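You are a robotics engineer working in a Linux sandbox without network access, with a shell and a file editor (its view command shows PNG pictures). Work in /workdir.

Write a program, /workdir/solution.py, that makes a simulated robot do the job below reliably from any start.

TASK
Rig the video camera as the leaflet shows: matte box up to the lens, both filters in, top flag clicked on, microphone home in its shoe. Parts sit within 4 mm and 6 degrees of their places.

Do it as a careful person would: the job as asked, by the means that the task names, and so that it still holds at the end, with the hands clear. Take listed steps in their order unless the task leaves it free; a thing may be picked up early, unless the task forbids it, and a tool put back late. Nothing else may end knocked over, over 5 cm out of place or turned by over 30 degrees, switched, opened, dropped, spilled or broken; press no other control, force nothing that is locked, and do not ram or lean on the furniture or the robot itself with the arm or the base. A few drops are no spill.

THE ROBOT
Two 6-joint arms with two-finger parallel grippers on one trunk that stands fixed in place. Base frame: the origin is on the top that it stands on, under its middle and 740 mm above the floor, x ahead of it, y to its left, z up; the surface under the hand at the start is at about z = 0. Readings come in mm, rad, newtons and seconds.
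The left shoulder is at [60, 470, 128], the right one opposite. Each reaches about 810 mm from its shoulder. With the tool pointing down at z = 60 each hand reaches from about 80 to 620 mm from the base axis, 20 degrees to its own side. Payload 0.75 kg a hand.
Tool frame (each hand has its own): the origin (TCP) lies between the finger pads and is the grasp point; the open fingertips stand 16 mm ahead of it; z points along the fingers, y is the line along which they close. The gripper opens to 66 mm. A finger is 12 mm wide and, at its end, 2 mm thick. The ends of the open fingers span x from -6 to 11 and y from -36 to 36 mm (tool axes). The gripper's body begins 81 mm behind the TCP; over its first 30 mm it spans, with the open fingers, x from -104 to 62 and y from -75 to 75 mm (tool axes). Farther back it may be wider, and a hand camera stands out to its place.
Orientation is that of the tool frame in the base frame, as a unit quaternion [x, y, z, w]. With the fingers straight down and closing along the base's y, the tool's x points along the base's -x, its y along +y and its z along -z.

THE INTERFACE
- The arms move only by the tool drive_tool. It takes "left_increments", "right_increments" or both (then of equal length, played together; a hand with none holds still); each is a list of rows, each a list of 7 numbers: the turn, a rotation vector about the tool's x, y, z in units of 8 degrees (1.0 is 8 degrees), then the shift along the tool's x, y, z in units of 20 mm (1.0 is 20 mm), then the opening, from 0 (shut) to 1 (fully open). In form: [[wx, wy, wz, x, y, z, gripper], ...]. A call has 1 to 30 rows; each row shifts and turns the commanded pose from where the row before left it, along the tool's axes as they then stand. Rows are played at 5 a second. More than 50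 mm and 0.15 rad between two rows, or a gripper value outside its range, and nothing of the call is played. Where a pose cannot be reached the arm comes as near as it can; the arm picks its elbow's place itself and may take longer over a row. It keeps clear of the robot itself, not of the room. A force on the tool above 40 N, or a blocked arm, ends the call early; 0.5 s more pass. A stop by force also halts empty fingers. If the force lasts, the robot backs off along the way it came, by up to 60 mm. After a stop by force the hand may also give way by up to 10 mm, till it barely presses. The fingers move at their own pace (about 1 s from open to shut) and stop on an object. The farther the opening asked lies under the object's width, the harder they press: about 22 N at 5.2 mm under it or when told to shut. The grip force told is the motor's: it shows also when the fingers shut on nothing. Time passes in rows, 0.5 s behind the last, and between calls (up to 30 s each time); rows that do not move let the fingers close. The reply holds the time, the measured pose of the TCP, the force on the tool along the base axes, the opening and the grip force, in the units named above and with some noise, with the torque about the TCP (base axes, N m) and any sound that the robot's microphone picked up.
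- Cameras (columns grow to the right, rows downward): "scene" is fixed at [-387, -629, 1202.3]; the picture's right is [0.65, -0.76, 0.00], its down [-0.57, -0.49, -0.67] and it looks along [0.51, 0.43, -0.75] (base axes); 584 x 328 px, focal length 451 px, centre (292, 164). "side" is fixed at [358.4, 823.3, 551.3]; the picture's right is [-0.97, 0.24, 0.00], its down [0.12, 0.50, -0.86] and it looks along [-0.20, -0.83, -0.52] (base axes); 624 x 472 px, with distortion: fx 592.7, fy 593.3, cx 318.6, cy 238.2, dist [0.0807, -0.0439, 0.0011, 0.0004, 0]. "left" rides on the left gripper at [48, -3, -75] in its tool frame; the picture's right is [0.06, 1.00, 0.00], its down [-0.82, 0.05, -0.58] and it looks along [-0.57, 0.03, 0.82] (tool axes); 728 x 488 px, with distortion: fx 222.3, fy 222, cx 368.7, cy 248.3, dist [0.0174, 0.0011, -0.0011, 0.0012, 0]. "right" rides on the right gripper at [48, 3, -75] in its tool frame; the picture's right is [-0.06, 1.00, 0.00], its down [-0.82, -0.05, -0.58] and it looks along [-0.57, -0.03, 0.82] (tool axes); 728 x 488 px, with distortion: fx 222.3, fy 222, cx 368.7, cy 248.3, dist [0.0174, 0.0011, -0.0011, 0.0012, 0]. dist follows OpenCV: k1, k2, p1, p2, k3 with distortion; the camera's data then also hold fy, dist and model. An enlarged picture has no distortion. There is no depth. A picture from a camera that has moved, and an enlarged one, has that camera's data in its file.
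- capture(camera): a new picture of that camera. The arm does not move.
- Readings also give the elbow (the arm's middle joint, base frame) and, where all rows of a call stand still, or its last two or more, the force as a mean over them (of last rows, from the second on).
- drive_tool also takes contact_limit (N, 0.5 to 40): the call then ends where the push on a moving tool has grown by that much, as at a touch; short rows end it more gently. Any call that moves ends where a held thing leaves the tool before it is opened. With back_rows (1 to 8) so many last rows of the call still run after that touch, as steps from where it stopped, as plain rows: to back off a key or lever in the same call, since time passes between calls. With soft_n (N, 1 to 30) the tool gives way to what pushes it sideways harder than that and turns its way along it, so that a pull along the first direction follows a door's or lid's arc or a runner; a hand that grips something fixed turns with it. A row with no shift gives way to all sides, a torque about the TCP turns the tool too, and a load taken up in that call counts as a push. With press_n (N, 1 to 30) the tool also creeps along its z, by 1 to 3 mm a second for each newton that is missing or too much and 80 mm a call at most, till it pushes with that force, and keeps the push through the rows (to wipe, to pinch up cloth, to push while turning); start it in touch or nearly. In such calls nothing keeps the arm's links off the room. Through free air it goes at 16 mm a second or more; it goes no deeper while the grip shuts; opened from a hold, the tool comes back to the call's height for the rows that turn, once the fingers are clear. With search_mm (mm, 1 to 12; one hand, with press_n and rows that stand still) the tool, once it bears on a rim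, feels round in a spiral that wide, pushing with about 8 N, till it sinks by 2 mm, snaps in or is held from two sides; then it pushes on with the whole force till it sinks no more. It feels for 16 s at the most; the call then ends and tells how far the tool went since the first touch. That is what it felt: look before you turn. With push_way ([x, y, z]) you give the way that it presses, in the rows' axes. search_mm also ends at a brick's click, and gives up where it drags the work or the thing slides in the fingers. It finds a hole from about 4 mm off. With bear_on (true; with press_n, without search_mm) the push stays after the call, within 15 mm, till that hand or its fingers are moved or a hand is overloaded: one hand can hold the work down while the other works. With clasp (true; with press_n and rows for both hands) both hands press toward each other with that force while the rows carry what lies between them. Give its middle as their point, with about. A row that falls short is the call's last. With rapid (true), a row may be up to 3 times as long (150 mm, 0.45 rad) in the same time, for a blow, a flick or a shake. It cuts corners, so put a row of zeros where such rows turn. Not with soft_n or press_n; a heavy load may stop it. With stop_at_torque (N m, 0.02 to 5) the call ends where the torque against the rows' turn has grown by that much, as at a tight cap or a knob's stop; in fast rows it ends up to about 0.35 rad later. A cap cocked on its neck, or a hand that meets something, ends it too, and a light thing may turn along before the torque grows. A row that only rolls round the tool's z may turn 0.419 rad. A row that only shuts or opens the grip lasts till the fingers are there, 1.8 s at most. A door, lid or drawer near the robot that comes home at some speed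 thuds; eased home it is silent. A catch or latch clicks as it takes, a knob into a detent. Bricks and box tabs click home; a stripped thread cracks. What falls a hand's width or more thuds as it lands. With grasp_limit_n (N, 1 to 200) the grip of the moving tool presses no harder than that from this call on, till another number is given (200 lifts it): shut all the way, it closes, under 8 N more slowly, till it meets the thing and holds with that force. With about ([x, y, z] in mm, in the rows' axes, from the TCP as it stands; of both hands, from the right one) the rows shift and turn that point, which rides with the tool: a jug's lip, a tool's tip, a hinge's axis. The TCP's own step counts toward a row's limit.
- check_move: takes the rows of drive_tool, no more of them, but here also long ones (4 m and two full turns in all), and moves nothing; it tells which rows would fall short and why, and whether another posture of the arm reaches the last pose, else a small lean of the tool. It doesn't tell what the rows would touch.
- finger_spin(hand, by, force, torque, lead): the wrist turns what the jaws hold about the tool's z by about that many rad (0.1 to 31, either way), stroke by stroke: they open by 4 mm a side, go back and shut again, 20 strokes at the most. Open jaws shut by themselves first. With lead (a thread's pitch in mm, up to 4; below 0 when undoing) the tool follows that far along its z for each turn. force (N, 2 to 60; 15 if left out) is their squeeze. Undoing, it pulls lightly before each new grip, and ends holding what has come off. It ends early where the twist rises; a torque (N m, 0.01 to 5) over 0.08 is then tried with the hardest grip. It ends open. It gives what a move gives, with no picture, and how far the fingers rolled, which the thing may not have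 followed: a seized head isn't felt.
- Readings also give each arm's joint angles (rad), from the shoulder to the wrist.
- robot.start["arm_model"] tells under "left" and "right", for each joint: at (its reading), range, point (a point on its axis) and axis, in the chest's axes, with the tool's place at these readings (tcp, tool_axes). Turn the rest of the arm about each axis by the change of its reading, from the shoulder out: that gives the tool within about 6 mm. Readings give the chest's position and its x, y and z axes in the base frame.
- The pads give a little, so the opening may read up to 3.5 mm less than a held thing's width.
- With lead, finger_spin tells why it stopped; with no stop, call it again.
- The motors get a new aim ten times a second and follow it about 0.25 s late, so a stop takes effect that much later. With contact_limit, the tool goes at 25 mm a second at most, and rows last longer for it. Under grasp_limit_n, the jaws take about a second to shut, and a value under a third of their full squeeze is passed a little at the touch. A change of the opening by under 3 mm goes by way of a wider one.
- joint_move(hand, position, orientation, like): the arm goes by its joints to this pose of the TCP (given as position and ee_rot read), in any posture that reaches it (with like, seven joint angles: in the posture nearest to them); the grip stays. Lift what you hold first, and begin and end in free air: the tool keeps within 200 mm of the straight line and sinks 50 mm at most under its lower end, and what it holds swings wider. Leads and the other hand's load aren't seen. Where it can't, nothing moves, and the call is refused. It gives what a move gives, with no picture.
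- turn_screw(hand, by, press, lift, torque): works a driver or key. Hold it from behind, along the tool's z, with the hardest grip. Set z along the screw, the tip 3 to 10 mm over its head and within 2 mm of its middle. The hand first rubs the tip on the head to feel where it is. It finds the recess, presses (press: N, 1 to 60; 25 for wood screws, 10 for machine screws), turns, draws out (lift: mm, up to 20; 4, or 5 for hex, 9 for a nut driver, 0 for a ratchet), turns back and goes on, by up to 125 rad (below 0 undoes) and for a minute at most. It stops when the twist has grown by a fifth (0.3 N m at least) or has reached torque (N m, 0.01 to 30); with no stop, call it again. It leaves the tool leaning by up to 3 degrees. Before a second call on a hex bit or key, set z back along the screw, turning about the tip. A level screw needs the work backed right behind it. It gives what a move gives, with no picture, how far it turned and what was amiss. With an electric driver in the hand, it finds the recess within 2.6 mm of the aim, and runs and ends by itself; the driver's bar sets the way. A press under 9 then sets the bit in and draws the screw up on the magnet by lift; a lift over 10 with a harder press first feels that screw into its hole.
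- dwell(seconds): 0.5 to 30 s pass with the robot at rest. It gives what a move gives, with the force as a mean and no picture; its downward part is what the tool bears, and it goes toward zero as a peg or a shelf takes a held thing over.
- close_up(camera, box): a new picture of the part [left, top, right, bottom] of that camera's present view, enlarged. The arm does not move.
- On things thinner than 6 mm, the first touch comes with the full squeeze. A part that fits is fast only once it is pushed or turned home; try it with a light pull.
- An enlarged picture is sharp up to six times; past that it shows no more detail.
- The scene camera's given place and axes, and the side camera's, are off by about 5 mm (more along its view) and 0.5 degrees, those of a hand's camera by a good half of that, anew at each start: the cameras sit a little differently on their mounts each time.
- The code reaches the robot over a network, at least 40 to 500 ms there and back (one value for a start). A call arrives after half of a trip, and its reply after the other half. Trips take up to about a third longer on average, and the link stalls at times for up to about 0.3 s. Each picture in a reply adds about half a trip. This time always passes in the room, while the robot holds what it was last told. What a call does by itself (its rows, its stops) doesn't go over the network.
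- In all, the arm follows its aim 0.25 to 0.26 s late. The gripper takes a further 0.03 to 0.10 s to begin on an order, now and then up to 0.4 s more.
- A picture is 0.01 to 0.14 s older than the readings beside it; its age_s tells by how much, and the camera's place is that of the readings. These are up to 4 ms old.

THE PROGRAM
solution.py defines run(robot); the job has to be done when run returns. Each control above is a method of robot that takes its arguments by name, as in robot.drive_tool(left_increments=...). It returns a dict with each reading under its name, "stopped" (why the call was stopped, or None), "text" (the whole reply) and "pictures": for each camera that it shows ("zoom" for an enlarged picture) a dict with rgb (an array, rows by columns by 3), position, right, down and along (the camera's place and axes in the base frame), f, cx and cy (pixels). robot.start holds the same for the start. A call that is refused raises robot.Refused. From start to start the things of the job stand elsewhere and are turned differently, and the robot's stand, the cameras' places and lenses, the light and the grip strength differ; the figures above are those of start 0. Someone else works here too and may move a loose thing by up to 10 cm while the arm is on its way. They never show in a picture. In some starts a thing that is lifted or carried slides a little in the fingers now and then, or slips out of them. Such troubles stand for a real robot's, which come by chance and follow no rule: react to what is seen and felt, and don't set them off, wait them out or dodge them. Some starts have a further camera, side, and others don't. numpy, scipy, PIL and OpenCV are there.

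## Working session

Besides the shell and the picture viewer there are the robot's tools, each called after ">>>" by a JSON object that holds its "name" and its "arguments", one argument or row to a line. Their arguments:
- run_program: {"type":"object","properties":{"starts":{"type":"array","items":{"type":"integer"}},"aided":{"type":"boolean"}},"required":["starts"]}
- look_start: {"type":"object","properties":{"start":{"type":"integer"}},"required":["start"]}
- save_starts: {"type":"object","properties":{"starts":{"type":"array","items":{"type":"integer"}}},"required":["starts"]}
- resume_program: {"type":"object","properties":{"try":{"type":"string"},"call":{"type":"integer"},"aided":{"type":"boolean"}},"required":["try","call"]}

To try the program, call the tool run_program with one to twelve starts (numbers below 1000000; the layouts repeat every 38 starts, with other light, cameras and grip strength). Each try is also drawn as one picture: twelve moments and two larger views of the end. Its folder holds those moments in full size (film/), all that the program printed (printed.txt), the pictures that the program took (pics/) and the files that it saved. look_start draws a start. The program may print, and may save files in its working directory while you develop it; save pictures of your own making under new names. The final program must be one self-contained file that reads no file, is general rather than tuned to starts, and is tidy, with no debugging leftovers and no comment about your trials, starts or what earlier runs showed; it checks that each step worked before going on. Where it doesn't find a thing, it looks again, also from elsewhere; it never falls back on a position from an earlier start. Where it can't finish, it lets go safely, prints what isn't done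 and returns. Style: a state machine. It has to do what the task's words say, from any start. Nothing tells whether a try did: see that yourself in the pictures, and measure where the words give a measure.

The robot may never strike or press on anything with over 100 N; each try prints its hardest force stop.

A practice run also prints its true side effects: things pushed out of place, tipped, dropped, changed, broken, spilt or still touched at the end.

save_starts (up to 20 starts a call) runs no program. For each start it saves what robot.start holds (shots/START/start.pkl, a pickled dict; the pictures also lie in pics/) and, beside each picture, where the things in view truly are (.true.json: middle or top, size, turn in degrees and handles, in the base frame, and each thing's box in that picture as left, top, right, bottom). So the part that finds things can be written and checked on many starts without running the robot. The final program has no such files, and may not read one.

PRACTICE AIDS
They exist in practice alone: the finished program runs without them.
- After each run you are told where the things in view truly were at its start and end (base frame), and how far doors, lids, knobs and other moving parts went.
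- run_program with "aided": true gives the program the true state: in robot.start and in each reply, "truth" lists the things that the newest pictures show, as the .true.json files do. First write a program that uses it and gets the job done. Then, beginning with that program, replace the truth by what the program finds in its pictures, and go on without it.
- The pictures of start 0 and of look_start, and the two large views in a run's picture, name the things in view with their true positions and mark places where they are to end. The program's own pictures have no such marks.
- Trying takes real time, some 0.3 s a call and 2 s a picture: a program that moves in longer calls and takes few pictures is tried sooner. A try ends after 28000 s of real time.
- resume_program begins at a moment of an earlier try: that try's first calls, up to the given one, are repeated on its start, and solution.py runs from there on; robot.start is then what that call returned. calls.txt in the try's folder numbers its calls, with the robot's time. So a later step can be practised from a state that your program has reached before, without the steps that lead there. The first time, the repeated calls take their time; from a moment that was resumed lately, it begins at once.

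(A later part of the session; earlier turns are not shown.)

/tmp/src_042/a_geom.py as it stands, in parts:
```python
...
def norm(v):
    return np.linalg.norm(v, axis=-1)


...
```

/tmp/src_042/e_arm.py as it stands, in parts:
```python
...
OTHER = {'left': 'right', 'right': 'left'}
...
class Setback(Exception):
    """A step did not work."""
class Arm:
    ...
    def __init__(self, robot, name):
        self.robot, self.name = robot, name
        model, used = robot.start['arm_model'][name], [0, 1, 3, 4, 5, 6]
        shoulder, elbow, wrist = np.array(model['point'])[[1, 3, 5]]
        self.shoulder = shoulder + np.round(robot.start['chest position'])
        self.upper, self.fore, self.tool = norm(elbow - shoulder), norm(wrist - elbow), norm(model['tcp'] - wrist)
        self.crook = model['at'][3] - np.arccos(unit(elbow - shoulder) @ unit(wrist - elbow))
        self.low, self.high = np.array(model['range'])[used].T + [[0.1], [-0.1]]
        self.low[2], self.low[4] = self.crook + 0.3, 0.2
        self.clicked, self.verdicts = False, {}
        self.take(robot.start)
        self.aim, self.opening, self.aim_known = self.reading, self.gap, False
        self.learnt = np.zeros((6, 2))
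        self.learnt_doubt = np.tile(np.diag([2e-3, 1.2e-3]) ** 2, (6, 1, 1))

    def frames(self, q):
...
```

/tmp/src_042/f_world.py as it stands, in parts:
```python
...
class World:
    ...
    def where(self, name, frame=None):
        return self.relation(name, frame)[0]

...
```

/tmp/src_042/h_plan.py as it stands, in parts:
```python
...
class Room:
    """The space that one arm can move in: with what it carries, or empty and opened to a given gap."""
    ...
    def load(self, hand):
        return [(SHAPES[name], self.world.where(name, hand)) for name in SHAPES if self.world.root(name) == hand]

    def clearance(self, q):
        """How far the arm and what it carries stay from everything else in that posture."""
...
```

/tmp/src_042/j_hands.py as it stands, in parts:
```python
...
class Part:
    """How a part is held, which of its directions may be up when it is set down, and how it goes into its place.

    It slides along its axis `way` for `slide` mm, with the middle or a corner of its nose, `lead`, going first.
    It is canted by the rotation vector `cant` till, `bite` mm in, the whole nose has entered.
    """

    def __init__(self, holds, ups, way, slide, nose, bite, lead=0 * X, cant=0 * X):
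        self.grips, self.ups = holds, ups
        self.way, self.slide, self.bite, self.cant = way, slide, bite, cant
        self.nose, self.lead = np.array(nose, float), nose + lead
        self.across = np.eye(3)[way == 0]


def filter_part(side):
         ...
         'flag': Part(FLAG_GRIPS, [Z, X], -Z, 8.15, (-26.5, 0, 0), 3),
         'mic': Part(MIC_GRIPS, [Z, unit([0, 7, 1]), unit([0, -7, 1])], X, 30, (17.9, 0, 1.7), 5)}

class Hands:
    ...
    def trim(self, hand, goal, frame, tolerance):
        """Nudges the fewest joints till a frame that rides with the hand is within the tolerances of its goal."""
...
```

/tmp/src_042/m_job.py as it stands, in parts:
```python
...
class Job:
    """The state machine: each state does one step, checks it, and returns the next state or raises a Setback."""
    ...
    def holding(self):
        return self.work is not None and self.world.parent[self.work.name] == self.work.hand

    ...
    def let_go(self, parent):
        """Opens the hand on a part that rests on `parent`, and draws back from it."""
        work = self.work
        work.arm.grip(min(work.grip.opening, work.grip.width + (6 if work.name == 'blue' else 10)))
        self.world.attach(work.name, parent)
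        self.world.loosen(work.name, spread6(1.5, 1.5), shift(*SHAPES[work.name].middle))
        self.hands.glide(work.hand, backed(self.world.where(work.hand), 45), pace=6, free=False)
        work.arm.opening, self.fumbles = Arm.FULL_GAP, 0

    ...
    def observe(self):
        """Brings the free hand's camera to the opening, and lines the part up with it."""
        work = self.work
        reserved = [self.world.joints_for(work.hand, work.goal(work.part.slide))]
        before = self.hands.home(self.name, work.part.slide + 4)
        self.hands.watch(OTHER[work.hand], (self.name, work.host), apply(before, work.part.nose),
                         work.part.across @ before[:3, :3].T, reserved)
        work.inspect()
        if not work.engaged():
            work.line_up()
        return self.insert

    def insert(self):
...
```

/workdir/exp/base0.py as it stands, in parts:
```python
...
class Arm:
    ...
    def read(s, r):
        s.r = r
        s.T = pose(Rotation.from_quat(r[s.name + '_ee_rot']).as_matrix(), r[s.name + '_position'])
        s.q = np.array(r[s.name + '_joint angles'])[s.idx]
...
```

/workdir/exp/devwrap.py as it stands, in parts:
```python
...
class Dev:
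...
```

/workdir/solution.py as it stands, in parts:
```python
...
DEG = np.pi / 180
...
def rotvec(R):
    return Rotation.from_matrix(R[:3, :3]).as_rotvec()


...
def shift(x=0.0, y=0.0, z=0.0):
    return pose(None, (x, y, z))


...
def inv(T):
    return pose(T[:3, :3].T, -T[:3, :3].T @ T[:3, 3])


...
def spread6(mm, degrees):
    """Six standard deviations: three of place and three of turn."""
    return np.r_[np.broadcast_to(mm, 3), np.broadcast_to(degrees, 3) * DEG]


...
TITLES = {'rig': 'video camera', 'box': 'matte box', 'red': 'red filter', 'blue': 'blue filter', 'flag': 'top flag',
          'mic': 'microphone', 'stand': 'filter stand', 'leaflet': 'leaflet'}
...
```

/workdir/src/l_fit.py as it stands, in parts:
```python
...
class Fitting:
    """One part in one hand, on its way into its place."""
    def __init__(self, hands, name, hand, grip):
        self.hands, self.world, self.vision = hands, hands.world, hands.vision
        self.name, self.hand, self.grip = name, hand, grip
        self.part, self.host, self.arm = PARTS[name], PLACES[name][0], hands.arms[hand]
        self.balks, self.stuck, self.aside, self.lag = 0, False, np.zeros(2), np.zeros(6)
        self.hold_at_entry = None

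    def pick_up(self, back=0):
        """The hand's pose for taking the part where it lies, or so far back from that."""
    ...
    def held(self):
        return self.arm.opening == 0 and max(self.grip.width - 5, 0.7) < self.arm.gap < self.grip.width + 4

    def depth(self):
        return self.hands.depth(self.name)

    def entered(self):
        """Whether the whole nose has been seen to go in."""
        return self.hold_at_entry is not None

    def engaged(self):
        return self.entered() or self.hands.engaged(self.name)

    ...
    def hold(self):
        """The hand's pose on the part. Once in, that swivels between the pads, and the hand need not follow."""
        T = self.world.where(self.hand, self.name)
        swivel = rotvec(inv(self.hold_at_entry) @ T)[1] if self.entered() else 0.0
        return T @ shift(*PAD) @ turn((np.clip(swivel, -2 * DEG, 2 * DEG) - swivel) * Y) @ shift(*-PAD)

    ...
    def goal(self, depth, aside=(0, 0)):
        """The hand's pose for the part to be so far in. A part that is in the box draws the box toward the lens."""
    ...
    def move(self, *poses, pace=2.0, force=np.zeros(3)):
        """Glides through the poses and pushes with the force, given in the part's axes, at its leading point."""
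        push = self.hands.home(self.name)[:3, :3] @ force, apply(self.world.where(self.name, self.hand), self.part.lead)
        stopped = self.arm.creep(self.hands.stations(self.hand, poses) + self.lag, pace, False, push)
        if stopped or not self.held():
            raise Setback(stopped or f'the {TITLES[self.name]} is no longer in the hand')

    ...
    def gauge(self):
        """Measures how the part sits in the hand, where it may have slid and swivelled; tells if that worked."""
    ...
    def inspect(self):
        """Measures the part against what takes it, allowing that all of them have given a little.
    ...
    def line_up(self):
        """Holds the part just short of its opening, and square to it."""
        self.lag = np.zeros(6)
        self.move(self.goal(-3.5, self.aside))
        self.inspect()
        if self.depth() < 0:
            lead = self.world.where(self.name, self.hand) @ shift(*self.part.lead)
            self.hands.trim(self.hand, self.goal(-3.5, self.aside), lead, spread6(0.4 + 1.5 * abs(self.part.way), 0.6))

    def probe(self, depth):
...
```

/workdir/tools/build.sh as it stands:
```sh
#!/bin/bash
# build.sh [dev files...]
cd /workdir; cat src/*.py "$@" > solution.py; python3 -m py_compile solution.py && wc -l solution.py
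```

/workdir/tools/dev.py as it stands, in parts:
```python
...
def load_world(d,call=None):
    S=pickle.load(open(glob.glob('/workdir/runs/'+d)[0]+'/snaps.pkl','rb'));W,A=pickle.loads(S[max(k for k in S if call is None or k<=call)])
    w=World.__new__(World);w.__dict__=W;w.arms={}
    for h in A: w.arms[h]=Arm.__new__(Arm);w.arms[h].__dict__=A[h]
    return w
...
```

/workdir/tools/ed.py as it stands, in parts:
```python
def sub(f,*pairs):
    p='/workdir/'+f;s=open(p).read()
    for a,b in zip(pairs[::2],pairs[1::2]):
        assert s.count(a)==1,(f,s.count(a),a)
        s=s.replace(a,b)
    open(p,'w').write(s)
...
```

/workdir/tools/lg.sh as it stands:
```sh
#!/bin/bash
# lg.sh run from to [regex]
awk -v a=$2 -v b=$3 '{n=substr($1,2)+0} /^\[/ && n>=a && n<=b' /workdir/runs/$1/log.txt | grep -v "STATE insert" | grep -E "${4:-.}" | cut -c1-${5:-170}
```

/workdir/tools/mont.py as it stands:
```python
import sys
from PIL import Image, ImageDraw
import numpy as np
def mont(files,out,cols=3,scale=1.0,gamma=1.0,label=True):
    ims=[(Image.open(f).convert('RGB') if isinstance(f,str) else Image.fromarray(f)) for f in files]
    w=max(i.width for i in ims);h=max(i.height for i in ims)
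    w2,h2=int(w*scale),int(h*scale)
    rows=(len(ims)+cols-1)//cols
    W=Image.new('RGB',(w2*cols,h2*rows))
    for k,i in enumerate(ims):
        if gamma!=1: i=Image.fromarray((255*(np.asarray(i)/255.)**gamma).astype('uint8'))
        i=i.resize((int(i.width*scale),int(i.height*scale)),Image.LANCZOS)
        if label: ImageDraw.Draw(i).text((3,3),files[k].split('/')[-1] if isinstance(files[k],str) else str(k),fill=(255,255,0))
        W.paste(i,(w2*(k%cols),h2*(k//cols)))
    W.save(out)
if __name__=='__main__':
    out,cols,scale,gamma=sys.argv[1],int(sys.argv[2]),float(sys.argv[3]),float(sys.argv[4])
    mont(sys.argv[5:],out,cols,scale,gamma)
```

```bash
cd /workdir && tools/lg.sh 044_start209 740 900 "err|trim|REPLY|SETBACK|STATE" 260 | head -60; cat tools/resume.py
```

```text
[743 1493s]  err d-4.7 (-34.7 -5.7 0.7 | 0.9 -1.6 -0.7) grip (6.2 -1.1 -3.1 | -4.2 0.9 0.9) b12 lag2.4
[746 1496s]  err d-11.6 (-41.6 -5.9 0.4 | 0.5 -0.8 -0.3) grip (6.1 -1.0 -2.9 | -4.2 1.2 0.9) b13 lag0.0
[751 1509s]  trim (-8.1 -6.9 0.6 | 0.5 -0.8 -0.3) 5 (-10.3 -6.0 -0.1 | 1.2 -1.3 -0.5)
[756 1525s]  err d-0.6 (-30.6 -5.5 3.0 | 0.3 -7.1 0.3) grip (5.4 -0.9 -2.4 | -4.5 7.8 0.7) b13 lag2.4
[759 1529s]  err d-9.7 (-39.7 -7.8 1.4 | 0.7 -3.6 -0.1) grip (5.1 -1.0 -2.1 | -4.5 11.2 0.7) b14 lag0.0
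[764 1542s]  trim (-6.2 -7.3 0.6 | 0.7 -3.6 -0.1) 5 (-13.0 -3.2 -6.5 | 1.3 -0.8 0.3)
[769 1559s]  err d3.3 (-26.7 -4.0 14.6 | 1.0 -26.9 4.0) grip (3.2 -0.7 2.3 | -3.9 38.1 -0.1) b14 lag2.4
[771 1574s] REPLY stopped in row 27 (left hand): the force on the tool passed its limit at 40 N (the readings are from after the stop); the commanded pose is now the measured one ['stops so far: 1, the hardest at 40 N', 'stopped in row 27 (left hand): the forc
[771 1574s] SETBACK stopped in row 27 (left hand): the force on the tool passed its limit at 40 N (the readings are from after the stop); the commanded pose is now the measured one
[771 1574s] STATE recover mic left gap 21.50 (3.2 -0.7 2.3 | -3.9 38.1 -0.1)
[772 1574s] STATE lift mic left gap 21.50 (2.3 -0.5 7.6 | -3.9 70.7 -1.3)
[773 1581s] REPLY None ['stops so far: 1, the hardest at 40 N']
[775 1586s] REPLY None ['stops so far: 1, the hardest at 40 N']
[777 1592s] REPLY None ['stops so far: 1, the hardest at 40 N']
[779 1597s] REPLY None ['stops so far: 1, the hardest at 40 N']
[780 1597s] STATE set_down mic left gap 21.50 (5.2 -0.1 10.7 | -3.6 78.7 -1.9)
[780 1597s] SETBACK no free way for the right arm
[780 1597s] STATE recover mic left gap 21.50 (5.2 -0.1 10.7 | -3.6 78.7 -1.9)
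[781 1597s] STATE lift mic left gap 21.50 (5.2 -0.1 10.7 | -3.6 78.7 -1.9)
[782 1604s] REPLY None ['stops so far: 1, the hardest at 40 N']
[784 1610s] REPLY None ['stops so far: 1, the hardest at 40 N']
[786 1616s] REPLY None ['stops so far: 1, the hardest at 40 N']
[788 1621s] REPLY None ['stops so far: 1, the hardest at 40 N']
[789 1621s] STATE set_down mic left gap 21.50 (9.0 0.2 15.5 | -3.3 102.0 -2.8)
[790 1623s] REPLY None ['right hand out of reach, approached as far as the arm can: row 2 (row 2: the arm would meet the other arm; short by 9.0 mm and 0.0 rad)', 'stops so far: 1, the hardest at 40 N']
[790 1623s] SETBACK the right arm was stopped on its way (out of reach)
[790 1623s] STATE recover mic left gap 21.50 (9.0 0.2 15.5 | -3.3 102.0 -2.8)
[791 1623s] STATE lift mic left gap 21.50 (9.1 0.2 15.5 | -3.3 102.0 -2.8)
[792 1627s] REPLY None ['left hand out of reach, approached as far as the arm can: row 13 (row 13: the arm would meet the other arm; short by 3.0 mm and 0.017 rad)', 'stops so far: 1, the hardest at 40 N']
[792 1627s] SETBACK out of reach
[792 1627s] STATE recover mic left gap 21.50 (9.1 0.2 15.5 | -3.3 102.0 -2.8)
[793 1627s] STATE lift mic left gap 21.50 (9.6 0.2 15.9 | -3.3 104.7 -2.8)
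[794 1629s] REPLY None ['left hand out of reach, approached as far as the arm can: row 1 (row 1: the arm would meet the other arm; short by 5.0 mm and 0.017 rad)', 'stops so far: 1, the hardest at 40 N']
[794 1629s] SETBACK out of reach
[794 1629s] STATE recover mic left gap 21.50 (9.6 0.2 15.9 | -3.3 104.7 -2.8)
[795 1629s] STATE lift mic left gap 21.50 (9.6 0.2 16.0 | -3.3 104.8 -2.9)
[796 1630s] REPLY None ['left hand out of reach, approached as far as the arm can: row 1 (row 1: the arm would meet the other arm; short by 4.0 mm and 0.017 rad)', 'stops so far: 1, the hardest at 40 N']
[796 1630s] SETBACK out of reach
[796 1630s] STATE recover mic left gap 21.50 (9.6 0.2 16.0 | -3.3 104.8 -2.9)
[797 1630s] STATE lift mic left gap 21.50 (9.6 0.2 16.0 | -3.3 104.8 -2.8)
[798 1632s] REPLY None ['left hand out of reach, approached as far as the arm can: row 1 (row 1: the arm would meet the other arm; short by 5.0 mm and 0.017 rad)', 'stops so far: 1, the hardest at 40 N']
[798 1632s] SETBACK out of reach
[798 1632s] STATE recover mic left gap 21.50 (9.6 0.2 16.0 | -3.3 104.8 -2.8)
[799 1632s] STATE lift mic left gap 21.50 (9.7 0.2 16.0 | -3.3 104.9 -2.8)
[800 1634s] REPLY None ['left hand out of reach, approached as far as the arm can: row 1 (row 1: the arm would meet the other arm; short by 5.0 mm and 0.017 rad)', 'stops so far: 1, the hardest at 40 N']
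[800 1634s] SETBACK out of reach
[800 1634s] STATE recover mic left gap 21.50 (9.7 0.2 16.0 | -3.3 104.9 -2.8)
[801 1634s] STATE lift mic left gap 21.50 (9.7 0.2 16.0 | -3.3 104.9 -2.8)
[802 1635s] REPLY None ['left hand out of reach, approached as far as the arm can: row 1 (row 1: the arm would meet the other arm; short by 6.0 mm and 0.017 rad)', 'stops so far: 1, the hardest at 40 N']
[802 1635s] SETBACK out of reach
[802 1635s] STATE recover mic left gap 21.50 (9.7 0.2 16.0 | -3.3 104.9 -2.8)
[803 1635s] STATE lift mic left gap 21.50 (9.7 0.2 16.0 | -3.3 104.9 -2.8)
[804 1637s] REPLY None ['left hand out of reach, approached as far as the arm can: row 1 (row 1: the arm would meet the other arm; short by 5.0 mm and 0.017 rad)', 'stops so far: 1, the hardest at 40 N']
[804 1637s] SETBACK out of reach
[804 1637s] STATE recover mic left gap 21.50 (9.7 0.2 16.0 | -3.3 104.9 -2.8)
[805 1637s] STATE lift mic left gap 21.50 (9.7 0.2 16.0 | -3.3 104.9 -2.8)
[806 1638s] REPLY None ['left hand out of reach, approached as far as the arm can: row 1 (row 1: the arm would meet the other arm; short by 5.0 mm and 0.017 rad)', 'stops so far: 1, the hardest at 40 N']
[806 1638s] SETBACK out of reach
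[806 1638s] STATE recover mic left gap 21.50 (9.7 0.2 16.0 | -3.3 104.9 -2.8)
[807 1638s] STATE lift mic left gap 21.50 (9.7 0.2 16.0 | -3.3 104.9 -2.8)
# resume.py run call fallenname : dev build that continues from a snapshot
import sys;sys.path.insert(0,'/workdir/tools')
from rec import *
import base64,zlib
R=Rec(sys.argv[1]);S=pickle.load(open(R.d+'/snaps.pkl','rb'))[int(sys.argv[2])]
for k,v in R.S['pictures'].items(): v['rgb']=np.zeros(np.asarray(Image.open(R.d+f'/pics/000_{k}.png').convert('RGB')).shape,np.uint8)
blob=base64.b64encode(zlib.compress(pickle.dumps((R.S,S)))).decode()
open('/workdir/exp/resume.py','w').write(f'''
import base64,zlib
_jinit=Job.__init__
def _jinit2(s,robot):
    S0,S=pickle.loads(zlib.decompress(base64.b64decode("{blob}")));W,A=pickle.loads(S)
    robot.start=S0;_jinit(s,robot);s.world.__dict__.update(W)
    for h in A: s.arms[h].__dict__.update(A[h])
    n="{sys.argv[3]}"
    if n in SHAPES: s.finder.drop(n,s.world.where(n))
    s.work=Fitting(s.hands,'box','left',PARTS['box'].grips[0]);s.flag_fast=s.mounted('flag')
Job.__init__=_jinit2
''')
os.system('/workdir/tools/build.sh exp/devwrap.py exp/job.py exp/resume.py')
```

```bash
cd /workdir && tools/lg.sh 044_start209 810 900 "." 200 | tail -20; ls runs/044_start209 runs/044_start209/film; ls runs/044_start209/pics | tail
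```

```text
[810 1642s] SETBACK out of reach
[810 1642s] STATE recover mic left gap 21.50 (9.7 0.2 16.0 | -3.3 104.9 -2.8)
[811 1642s]   fit left mic q0.94 n150 s0 (0.0 0.0 0.0 | -0.0 -0.0 -0.0) 
[811 1642s] STATE lift mic left gap 21.50 (9.7 0.2 16.0 | -3.3 105.0 -2.8)
[812 1643s] REPLY None ['left hand out of reach, approached as far as the arm can: row 1 (row 1: the arm would meet the other arm; short by 5.0 mm and 0.017 rad)', 'stops so far: 1, the hardest at 40 
[812 1643s] SETBACK out of reach
[812 1643s] STATE recover mic left gap 21.50 (9.7 0.2 16.0 | -3.3 105.0 -2.8)
[813 1643s]   fit left mic q0.95 n150 s0 (-0.0 -0.0 0.0 | -0.0 -0.0 0.0) 
[813 1643s] STATE lift mic left gap 21.50 (9.7 0.2 16.0 | -3.3 105.0 -2.8)
[814 1645s] REPLY None ['left hand out of reach, approached as far as the arm can: row 1 (row 1: the arm would meet the other arm; short by 5.0 mm and 0.017 rad)', 'stops so far: 1, the hardest at 40 
[814 1645s] SETBACK out of reach
[814 1645s] STATE give_up mic left gap 21.50 (9.7 0.2 16.0 | -3.3 105.0 -2.8)
[814 1645s] SETBACK no free way for the left arm
[814 1645s] STATE retire mic left gap 21.50 (9.7 0.2 16.0 | -3.3 105.0 -2.8)
[815 1647s] REPLY None ['stops so far: 1, the hardest at 40 N']
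[816 1649s] REPLY None ['heard: thud', 'stops so far: 1, the hardest at 40 N']
[817 1650s] REPLY None ['left hand out of reach, approached as far as the arm can: row 1 (row 1: the arm would meet the other arm; short by 5.0 mm and 0.0 rad)', 'stops so far: 1, the hardest at 40 N'
[817 1650s] SETBACK no free way for the left arm
[817 1650s] STATE report mic
[817 1650s] cpu 156.42
runs/044_start209:
calls.txt
film
film.png
log.pkl
log.txt
pics
printed.txt
snaps.pkl
solution.py

runs/044_start209/film:
00_0s.png
01_35s.png
02_78s.png
03_142s.png
04_236s.png
05_373s.png
06_592s.png
07_740s.png
08_917s.png
09_1135s.png
10_1402s.png
11_1650s.png
865_zoom.json
865_zoom.png
867_zoom.json
867_zoom.png
869_zoom.json
869_zoom.png
872_zoom.json
872_zoom.png
874_zoom.json
874_zoom.png
```

View /workdir/runs/044_start209/film.png

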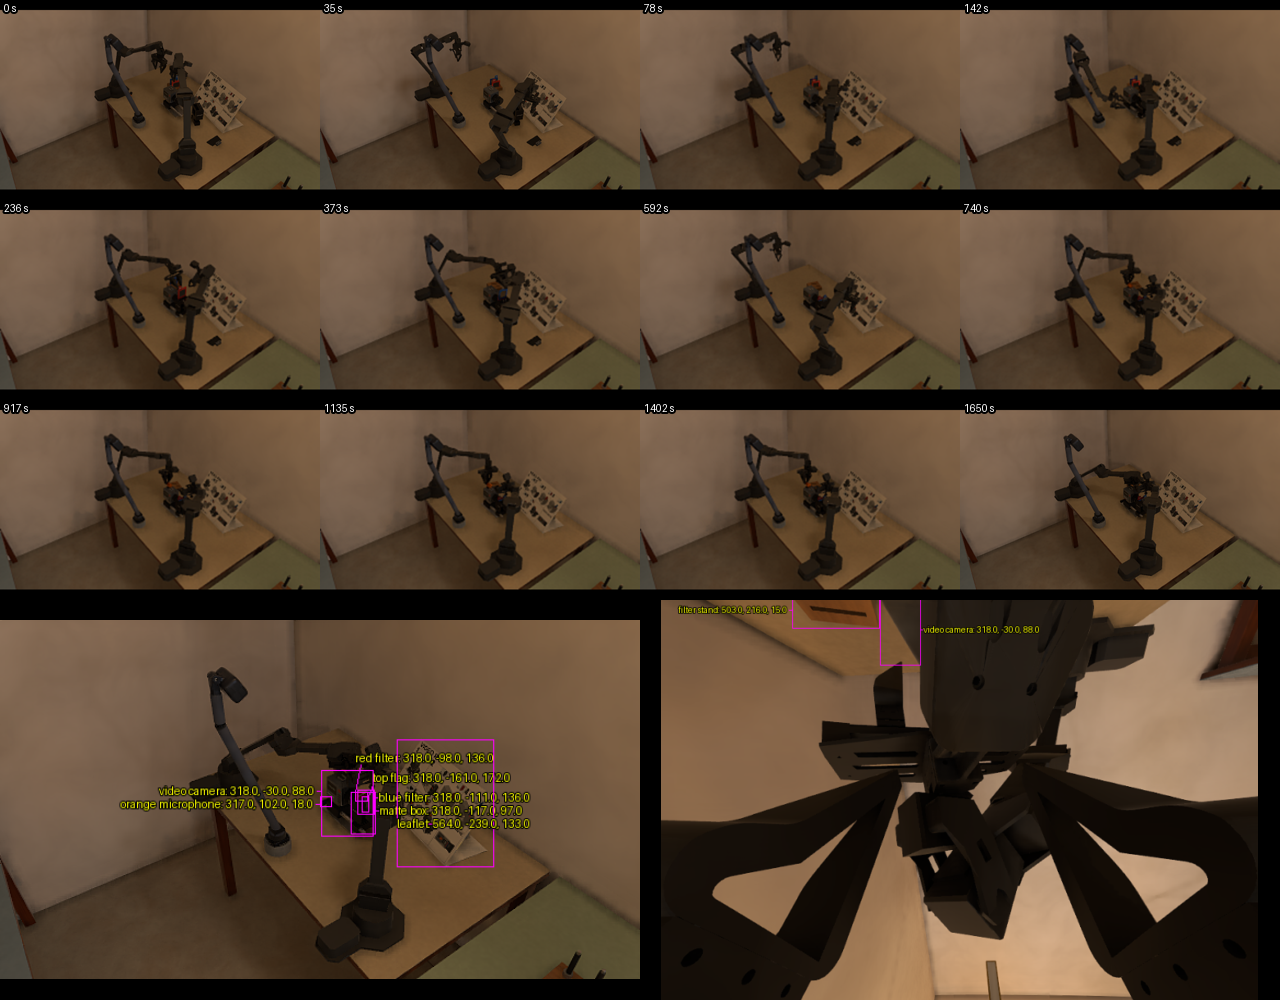

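```bash
cd /workdir && cat > /tmp/d2.py <<'EOF'
exec(open('tools/dev.py').read())
S0,calls,fits=pickle.load(open('runs/044_start209/log.pkl','rb'))
for k in list(range(344,360))+list(range(768,796)):
    n,a,r=calls[k-1]
    if n=='drive_tool': print(k,np.array(r['left_position']),np.array(r['left_wrist_force']),np.array(r['right_position']),len(list(a.values())[0]))
for c in (339,772,780,789,792):
    w=load_world('044_start209',c)
    print(c,[Room(w,h).clearance(w.arms[h].q) for h in OTHER],[Room(w,h,alone=True).clearance(w.arms[h].q) for h in OTHER],w.where('mic')[:3,3],w.where('left')[:3,3],w.where('left')[:3,2])
EOF
python3 /tmp/d2.py
```

```text
346 [319.2  80.9 206.9] [ 0.  -0.7 -0.6] [ 326.  -107.5  264.1] 6
347 [319.5  80.5 206.6] [-0.8  1.  -0.4] [ 325.7 -107.4  263.8] 5
348 [319.   81.  205.6] [ 0.   0.3 -0.4] [ 325.6 -107.3  263.6] 5
349 [319.   80.9 204.8] [-1.4  1.4 -3.2] [ 325.5 -107.3  263.4] 5
350 [318.6  81.7 204.9] [-3.2  4.7 -2.9] [ 325.4 -107.2  263.3] 5
351 [318.7  75.8 205.6] [-2.9  3.  -2.2] [ 325.3 -107.3  263.1] 9
352 [320.6  74.7 204.8] [ 5.7 -6.9  2.4] [ 325.1 -107.1  262.7] 28
355 [319.3  75.  206.1] [-6.7  8.2 -5.3] [ 325.2 -106.8  262.4] 6
356 [321.   72.9 204.7] [ 6.9 -7.2  3.7] [ 325.1 -106.6  262.1] 29
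359 [319.6  72.6 204.6] [-0.7  2.1 -1.5] [ 325.  -106.5  262. ] 6
770 [317.1  81.3 194.8] [-7.6 12.9  6.1] [323.6 -47.4 244.7] 30
771 [326.2  74.2 184.2] [ 3.5 -6.1  4.9] [323.6 -47.4 244.7] 30
773 [337.9  70.8 185.6] [ 2.4 -3.  17.7] [324.5 -47.7 244.5] 28
775 [340.1  72.2 183.6] [-10.1  15.3  19.6] [324.8 -47.9 244.4] 21
777 [342.6  72.4 183.3] [ 1.4 -6.6 29.3] [324.6 -47.8 244.4] 22
779 [343.1  72.6 183.1] [-8.7 11.5 21.7] [324.5 -47.8 244.5] 16
782 [351.4  76.8 177.3] [ 1.6 -2.7 10.2] [324.3 -47.7 244.5] 26
784 [354.5  77.3 175.5] [-0.1 -3.5 21.6] [324.2 -47.6 244.6] 20
786 [354.7  77.1 175.7] [-4.5  5.9 13.8] [324.1 -47.6 244.6] 21
788 [357.8  78.7 172.3] [-0.3 -5.6 16.4] [323.7 -47.2 244.9] 19
790 [357.8  78.7 172.3] [ 0.9 -5.8 17.4] [324.4 -46.6 248. ] 30
792 [360.5  80.  171.2] [-6.9  9.   7.3] [324.3 -46.4 250.5] 27
794 [360.5  80.  171.2] [-6.4  9.1  9. ] [324.3 -46.3 251. ] 27
339 [np.float64(17.8509922835253), 28.0] [np.float64(17.8509922835253), 28.0] [315.48  82.99 187.3 ] [316.81  94.65 224.32] [-0.25 -0.2  -0.95]
772 [np.float64(-7.837386834035485), np.float64(-7.837386834035417)] [np.float64(-5.107961650988983), np.float64(22.90705223810498)] [328.46  49.26 167.75] [324.57  75.44 184.45] [-0.05  0.33 -0.94]
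780 [np.float64(-13.396956341894509), np.float64(-13.396956341894537)] [np.float64(-1.9327185366615538), np.float64(22.874992718190683)] [343.5   47.58 171.56] [341.64  73.88 183.01] [ 0.04  0.43 -0.9 ]
789 [np.float64(-21.782444085914086), np.float64(-21.782444085914058)] [np.float64(-1.2475379479154185), np.float64(22.838233581632352)] [354.05  55.06 172.79] [356.76  80.42 172.39] [ 0.17  0.55 -0.82]
792 [np.float64(-19.53221951929359), np.float64(-19.532219519293562)] [np.float64(-3.739411641257618), np.float64(26.213558878144084)] [356.22  53.78 170.25] [359.67  79.05 170.43] [ 0.19  0.56 -0.8 ]
```

```bash
cd /workdir && cat > /tmp/sw.py <<'EOF'
import glob,re,numpy as np
for d in sorted(glob.glob('runs/0[2-4][0-9]_*')):
    if d[5:8]<'028': continue
    try: L=open(d+'/log.txt').read().split('\n')
    except: continue
    first=None;mx=0
    for l in L:
        if 'STATE observe' in l: first=None;mx=0;name=l.split()[4];ent=False
        if ' err ' in l and 'grip (' in l:
            g=np.array(re.search(r'grip \([^|]*\| ([^)]*)\)',l).group(1).split(),float);dep=float(l.split()[3][1:])
            if first is None: first=g
            ent|=dep>7
            s=np.linalg.norm(g-first)
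            if s>max(mx,5) and not ent: mx=s
        if ('STATE seat' in l or 'SETBACK' in l) and mx: print(d[5:],name,round(mx,1),l[:40]);mx=0
EOF
python3 /tmp/sw.py; cp -r src /tmp/src_044
```

```text
038_start154 mic 16.8 [389 852s] STATE seat mic left gap 21.50
040_start171 mic 20.5 [389 672s] STATE seat mic left gap 21.50
043_start193 mic 7.0 [426 901s] STATE seat mic left gap 21.30
044_start209 mic 41.6 [771 1574s] SETBACK stopped in row 27 (l
```

```bash
cd /workdir && tools/lg.sh 038_start154 330 389 "err|trim|REPLY|SETBACK|STATE" 150 | tail -18; tools/lg.sh 040_start171 330 389 "err|trim|REPLY|SETBACK|STATE" 150 | tail -17
```

```text
[333 729s] STATE observe mic left gap 21.80 (0.1 -0.1 0.9 | -0.6 -0.3 0.0)
[336 739s]  err d-12.8 (-42.8 2.9 17.3 | 0.9 -0.5 -0.0) grip (0.1 0.0 0.8 | 0.1 -0.2 -0.0) b0 lag0.0
[339 745s]  err d0.2 (-29.8 2.3 3.4 | 0.0 -0.8 -0.1) grip (0.2 -0.1 0.6 | -0.1 -0.1 -0.1) b0 lag0.0
[344 758s]  err d2.3 (-27.7 3.1 3.8 | 0.1 -0.0 -0.2) grip (0.3 -0.1 0.6 | -0.3 -0.5 -0.1) b0 lag2.4
[347 762s]  err d-1.5 (-31.5 0.4 -0.0 | -0.1 0.0 0.0) grip (0.2 -0.0 0.6 | -0.2 -0.7 0.0) b1 lag0.0
[352 773s]  trim (2.0 0.4 -0.0 | -0.1 0.0 0.0) 5 (1.5 -0.0 0.5 | 0.1 -0.3 -0.0)
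[357 783s]  err d0.5 (-29.5 2.9 0.0 | -0.5 3.1 0.1) grip (0.7 -0.2 0.3 | -0.6 -3.9 0.3) b1 lag2.4
[360 787s]  err d0.2 (-29.8 3.1 -0.1 | -0.1 -0.1 0.1) grip (0.5 -0.1 0.5 | -0.5 -4.2 0.5) b2 lag0.0
[365 800s]  err d0.5 (-29.5 3.2 -0.3 | 0.3 6.3 0.3) grip (1.3 -0.0 -0.0 | -0.2 -11.2 0.4) b2 lag1.9
[368 805s]  err d-1.0 (-31.0 2.5 -0.1 | -0.2 1.4 0.1) grip (1.3 -0.1 -0.1 | -0.5 -13.0 0.5) b3 lag0.0
[373 817s]  trim (2.5 2.5 -0.1 | -0.2 1.4 0.1) 5 (0.5 -0.2 1.1 | -0.1 0.6 0.2)
[378 829s]  err d4.4 (-25.6 -0.6 -0.1 | -0.6 3.3 0.3) grip (1.4 -0.2 -0.2 | -0.8 -17.0 0.5) b3 lag1.5
[383 843s]  err d7.7 (-22.3 0.3 0.1 | -0.4 0.4 -0.3) grip (1.3 -0.2 -0.1 | -1.3 -17.7 0.7) b3 lag2.4
[386 848s]  err d23.2 (-6.8 0.4 0.1 | -0.1 -0.4 -0.3) grip (1.1 -0.2 0.1 | -1.4 -17.8 0.8) b3 lag2.6
[389 852s]  err d29.8 (-0.2 0.7 -0.0 | 0.4 0.1 -0.2) grip (1.1 -0.1 0.1 | -1.0 -17.8 0.7) b3 lag1.9
[389 852s] STATE seat mic left gap 21.50 (1.1 -0.1 0.1 | -1.0 -17.8 0.7)
[336 570s] STATE observe mic left gap 21.60 (-9.4 -0.0 2.3 | 0.3 51.9 -2.2)
[339 578s]  err d-15.7 (-45.7 5.9 16.4 | 4.6 0.6 0.3) grip (-9.4 0.1 2.4 | -2.8 51.9 -5.7) b0 lag0.0
[342 583s]  err d-4.6 (-34.6 1.8 1.4 | -0.7 0.0 0.2) grip (-9.5 0.0 2.5 | -2.6 52.0 -5.5) b0 lag0.0
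[347 592s]  trim (-1.1 1.8 1.4 | -0.7 0.0 0.2) 5 (0.4 0.7 0.9 | -0.2 0.3 -0.3)
[351 601s]  err d0.1 (-29.9 3.0 1.3 | -0.4 0.1 0.5) grip (-9.4 -0.2 2.4 | -2.6 51.8 -4.4) b0 lag1.9
[354 604s]  err d-4.4 (-34.4 1.4 1.4 | 0.6 0.4 0.1) grip (-9.4 -0.1 2.6 | -2.9 52.1 -4.6) b1 lag0.0
[359 613s]  trim (-0.9 1.4 1.4 | 0.6 0.4 0.1) 5 (0.1 0.9 1.2 | -0.2 -0.1 0.3)
[364 624s]  err d2.2 (-27.8 9.7 3.3 | 21.1 -0.1 -0.2) grip (-9.9 0.5 2.0 | -16.7 51.1 -20.6) b1 lag2.0
[367 632s]  err d-4.2 (-34.2 2.6 -0.1 | -0.2 0.0 0.3) grip (-9.4 0.3 2.4 | -16.8 51.3 -20.6) b2 lag0.0
[368 634s]  trim (-0.7 2.6 -0.1 | -0.2 0.0 0.3) 1 (0.2 0.3 -0.1 | -0.1 0.2 0.2)
[373 644s]  err d2.2 (-27.8 -0.0 0.1 | 0.6 0.1 -0.1) grip (-9.3 0.3 2.5 | -16.8 51.2 -20.6) b2 lag1.5
[378 655s]  err d4.6 (-25.4 -0.1 0.4 | 0.4 0.2 -0.4) grip (-9.4 0.3 2.5 | -16.8 51.2 -20.6) b2 lag2.5
[383 665s]  err d6.5 (-23.5 0.5 0.0 | 0.4 -0.0 -0.4) grip (-9.4 0.4 2.4 | -16.8 51.2 -20.7) b2 lag2.8
[386 669s]  err d17.6 (-12.4 0.5 -0.1 | 0.0 0.1 -0.0) grip (-9.4 0.3 2.5 | -17.1 51.2 -20.7) b2 lag2.2
[389 672s]  err d29.5 (-0.5 0.2 -0.1 | -0.3 0.0 -0.1) grip (-9.4 0.3 2.4 | -16.7 51.2 -20.4) b2 lag2.4
[389 672s] STATE seat mic left gap 21.50 (-9.4 0.3 2.4 | -16.7 51.2 -20.4)
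```

```bash
cd /workdir && cat > /tmp/e1.py <<'EOF'
from ed import *
sub('src/j_hands.py','''    It is canted by the rotation vector `cant` till, `bite` mm in, the whole nose has entered.
    """

    def __init__(self, holds, ups, way, slide, nose, bite, lead=0 * X, cant=0 * X):
''','''    It is canted by the rotation vector `cant` till, `bite` mm in, the whole nose has entered.
    Where a floor leads up to the opening, it is lined up with the shift `hover` off that floor.
    """

    def __init__(self, holds, ups, way, slide, nose, bite, lead=0 * X, cant=0 * X, hover=0 * X):
''','''        self.across = np.eye(3)[way == 0]
''','''        self.across = np.eye(3)[way == 0]
        self.hover = self.across @ hover
''','''X, 30, (17.9, 0, 1.7), 5)}''','''X, 30, (17.9, 0, 1.7), 5, hover=2.5 * Z)}''')
sub('src/l_fit.py','''        """Holds the part just short of its opening, and square to it."""
        self.lag = np.zeros(6)
        self.move(self.goal(-3.5, self.aside))
        self.inspect()
        if self.depth() < 0:
            lead = self.world.where(self.name, self.hand) @ shift(*self.part.lead)
            self.hands.trim(self.hand, self.goal(-3.5, self.aside), lead, spread6(0.4 + 1.5 * abs(self.part.way), 0.6))
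''','''        """Holds the part in free air, just short of its opening and square to it."""
        self.lag, aside = np.zeros(6), self.aside + self.part.hover
        self.move(self.goal(-3.5, aside))
        self.inspect()
        if not self.engaged():
            lead = self.world.where(self.name, self.hand) @ shift(*self.part.lead)
            self.hands.trim(self.hand, self.goal(-3.5, aside), lead, spread6(0.4 + 1.5 * abs(self.part.way), 0.6))
''','''        self.hold_at_entry = None

    def pick_up''','''        self.hold_on_arrival = self.hold_at_entry = None

    def pick_up''','''        self.inspect()
        self.stuck = ''','''        self.inspect()
        if not self.entered() and norm(rotvec(inv(self.hold_on_arrival) @ self.hold())) > 12 * DEG:
            raise Setback(f'the {TITLES[self.name]} has turned in the fingers')
        self.stuck = ''')
sub('src/m_job.py','''        work.inspect()
        if not work.engaged():
            work.line_up()
''','''        work.inspect()
        work.hold_on_arrival = work.hold()
        if not work.engaged():
            work.line_up()
''','''        work = self.work
        if self.holding() and work.held():
            known = work.gauge()
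''','''        work = self.work
        for arm in self.arms.values():
            arm.unlearn()
        if self.holding() and work.held():
            known = work.gauge()
''')
sub('src/e_arm.py','''        self.learnt = np.zeros((6, 2))
        self.learnt_doubt = np.tile(np.diag([2e-3, 1.2e-3]) ** 2, (6, 1, 1))
''','''        self.unlearn()

    def unlearn(self):
        """Starts afresh with what fine moves teach about each joint's sag and friction."""
        self.learnt = np.zeros((6, 2))
        self.learnt_doubt = np.tile(np.diag([2e-3, 1.2e-3]) ** 2, (6, 1, 1))
''')
EOF
PYTHONPATH=tools python3 /tmp/e1.py; cat > exp/miconly.py <<'EOF'
_seated=Job.seated
Job.seated=lambda s,name,mm: name!='mic' or _seated(s,name,mm)
def check_box(s): s.reviewed=True;Dev.out[-1]+=' '+' '.join(Dev.depths);return s.choose
Job.check_box=check_box
Dev.depths=[]
_ins3=Fitting.inspect
def _ins4(F):
    _ins3(F);Dev.depths.append('%.1f'%F.depth())
Fitting.inspect=_ins4
EOF
cat tools/build.sh; tools/build.sh exp/devwrap.py exp/job.py exp/miconly.py && python3 -m py_compile solution.py
```

```text
#!/bin/bash
# build.sh [dev files...]
cd /workdir; cat src/*.py "$@" > solution.py; python3 -m py_compile solution.py && wc -l solution.py
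2518 solution.py
```

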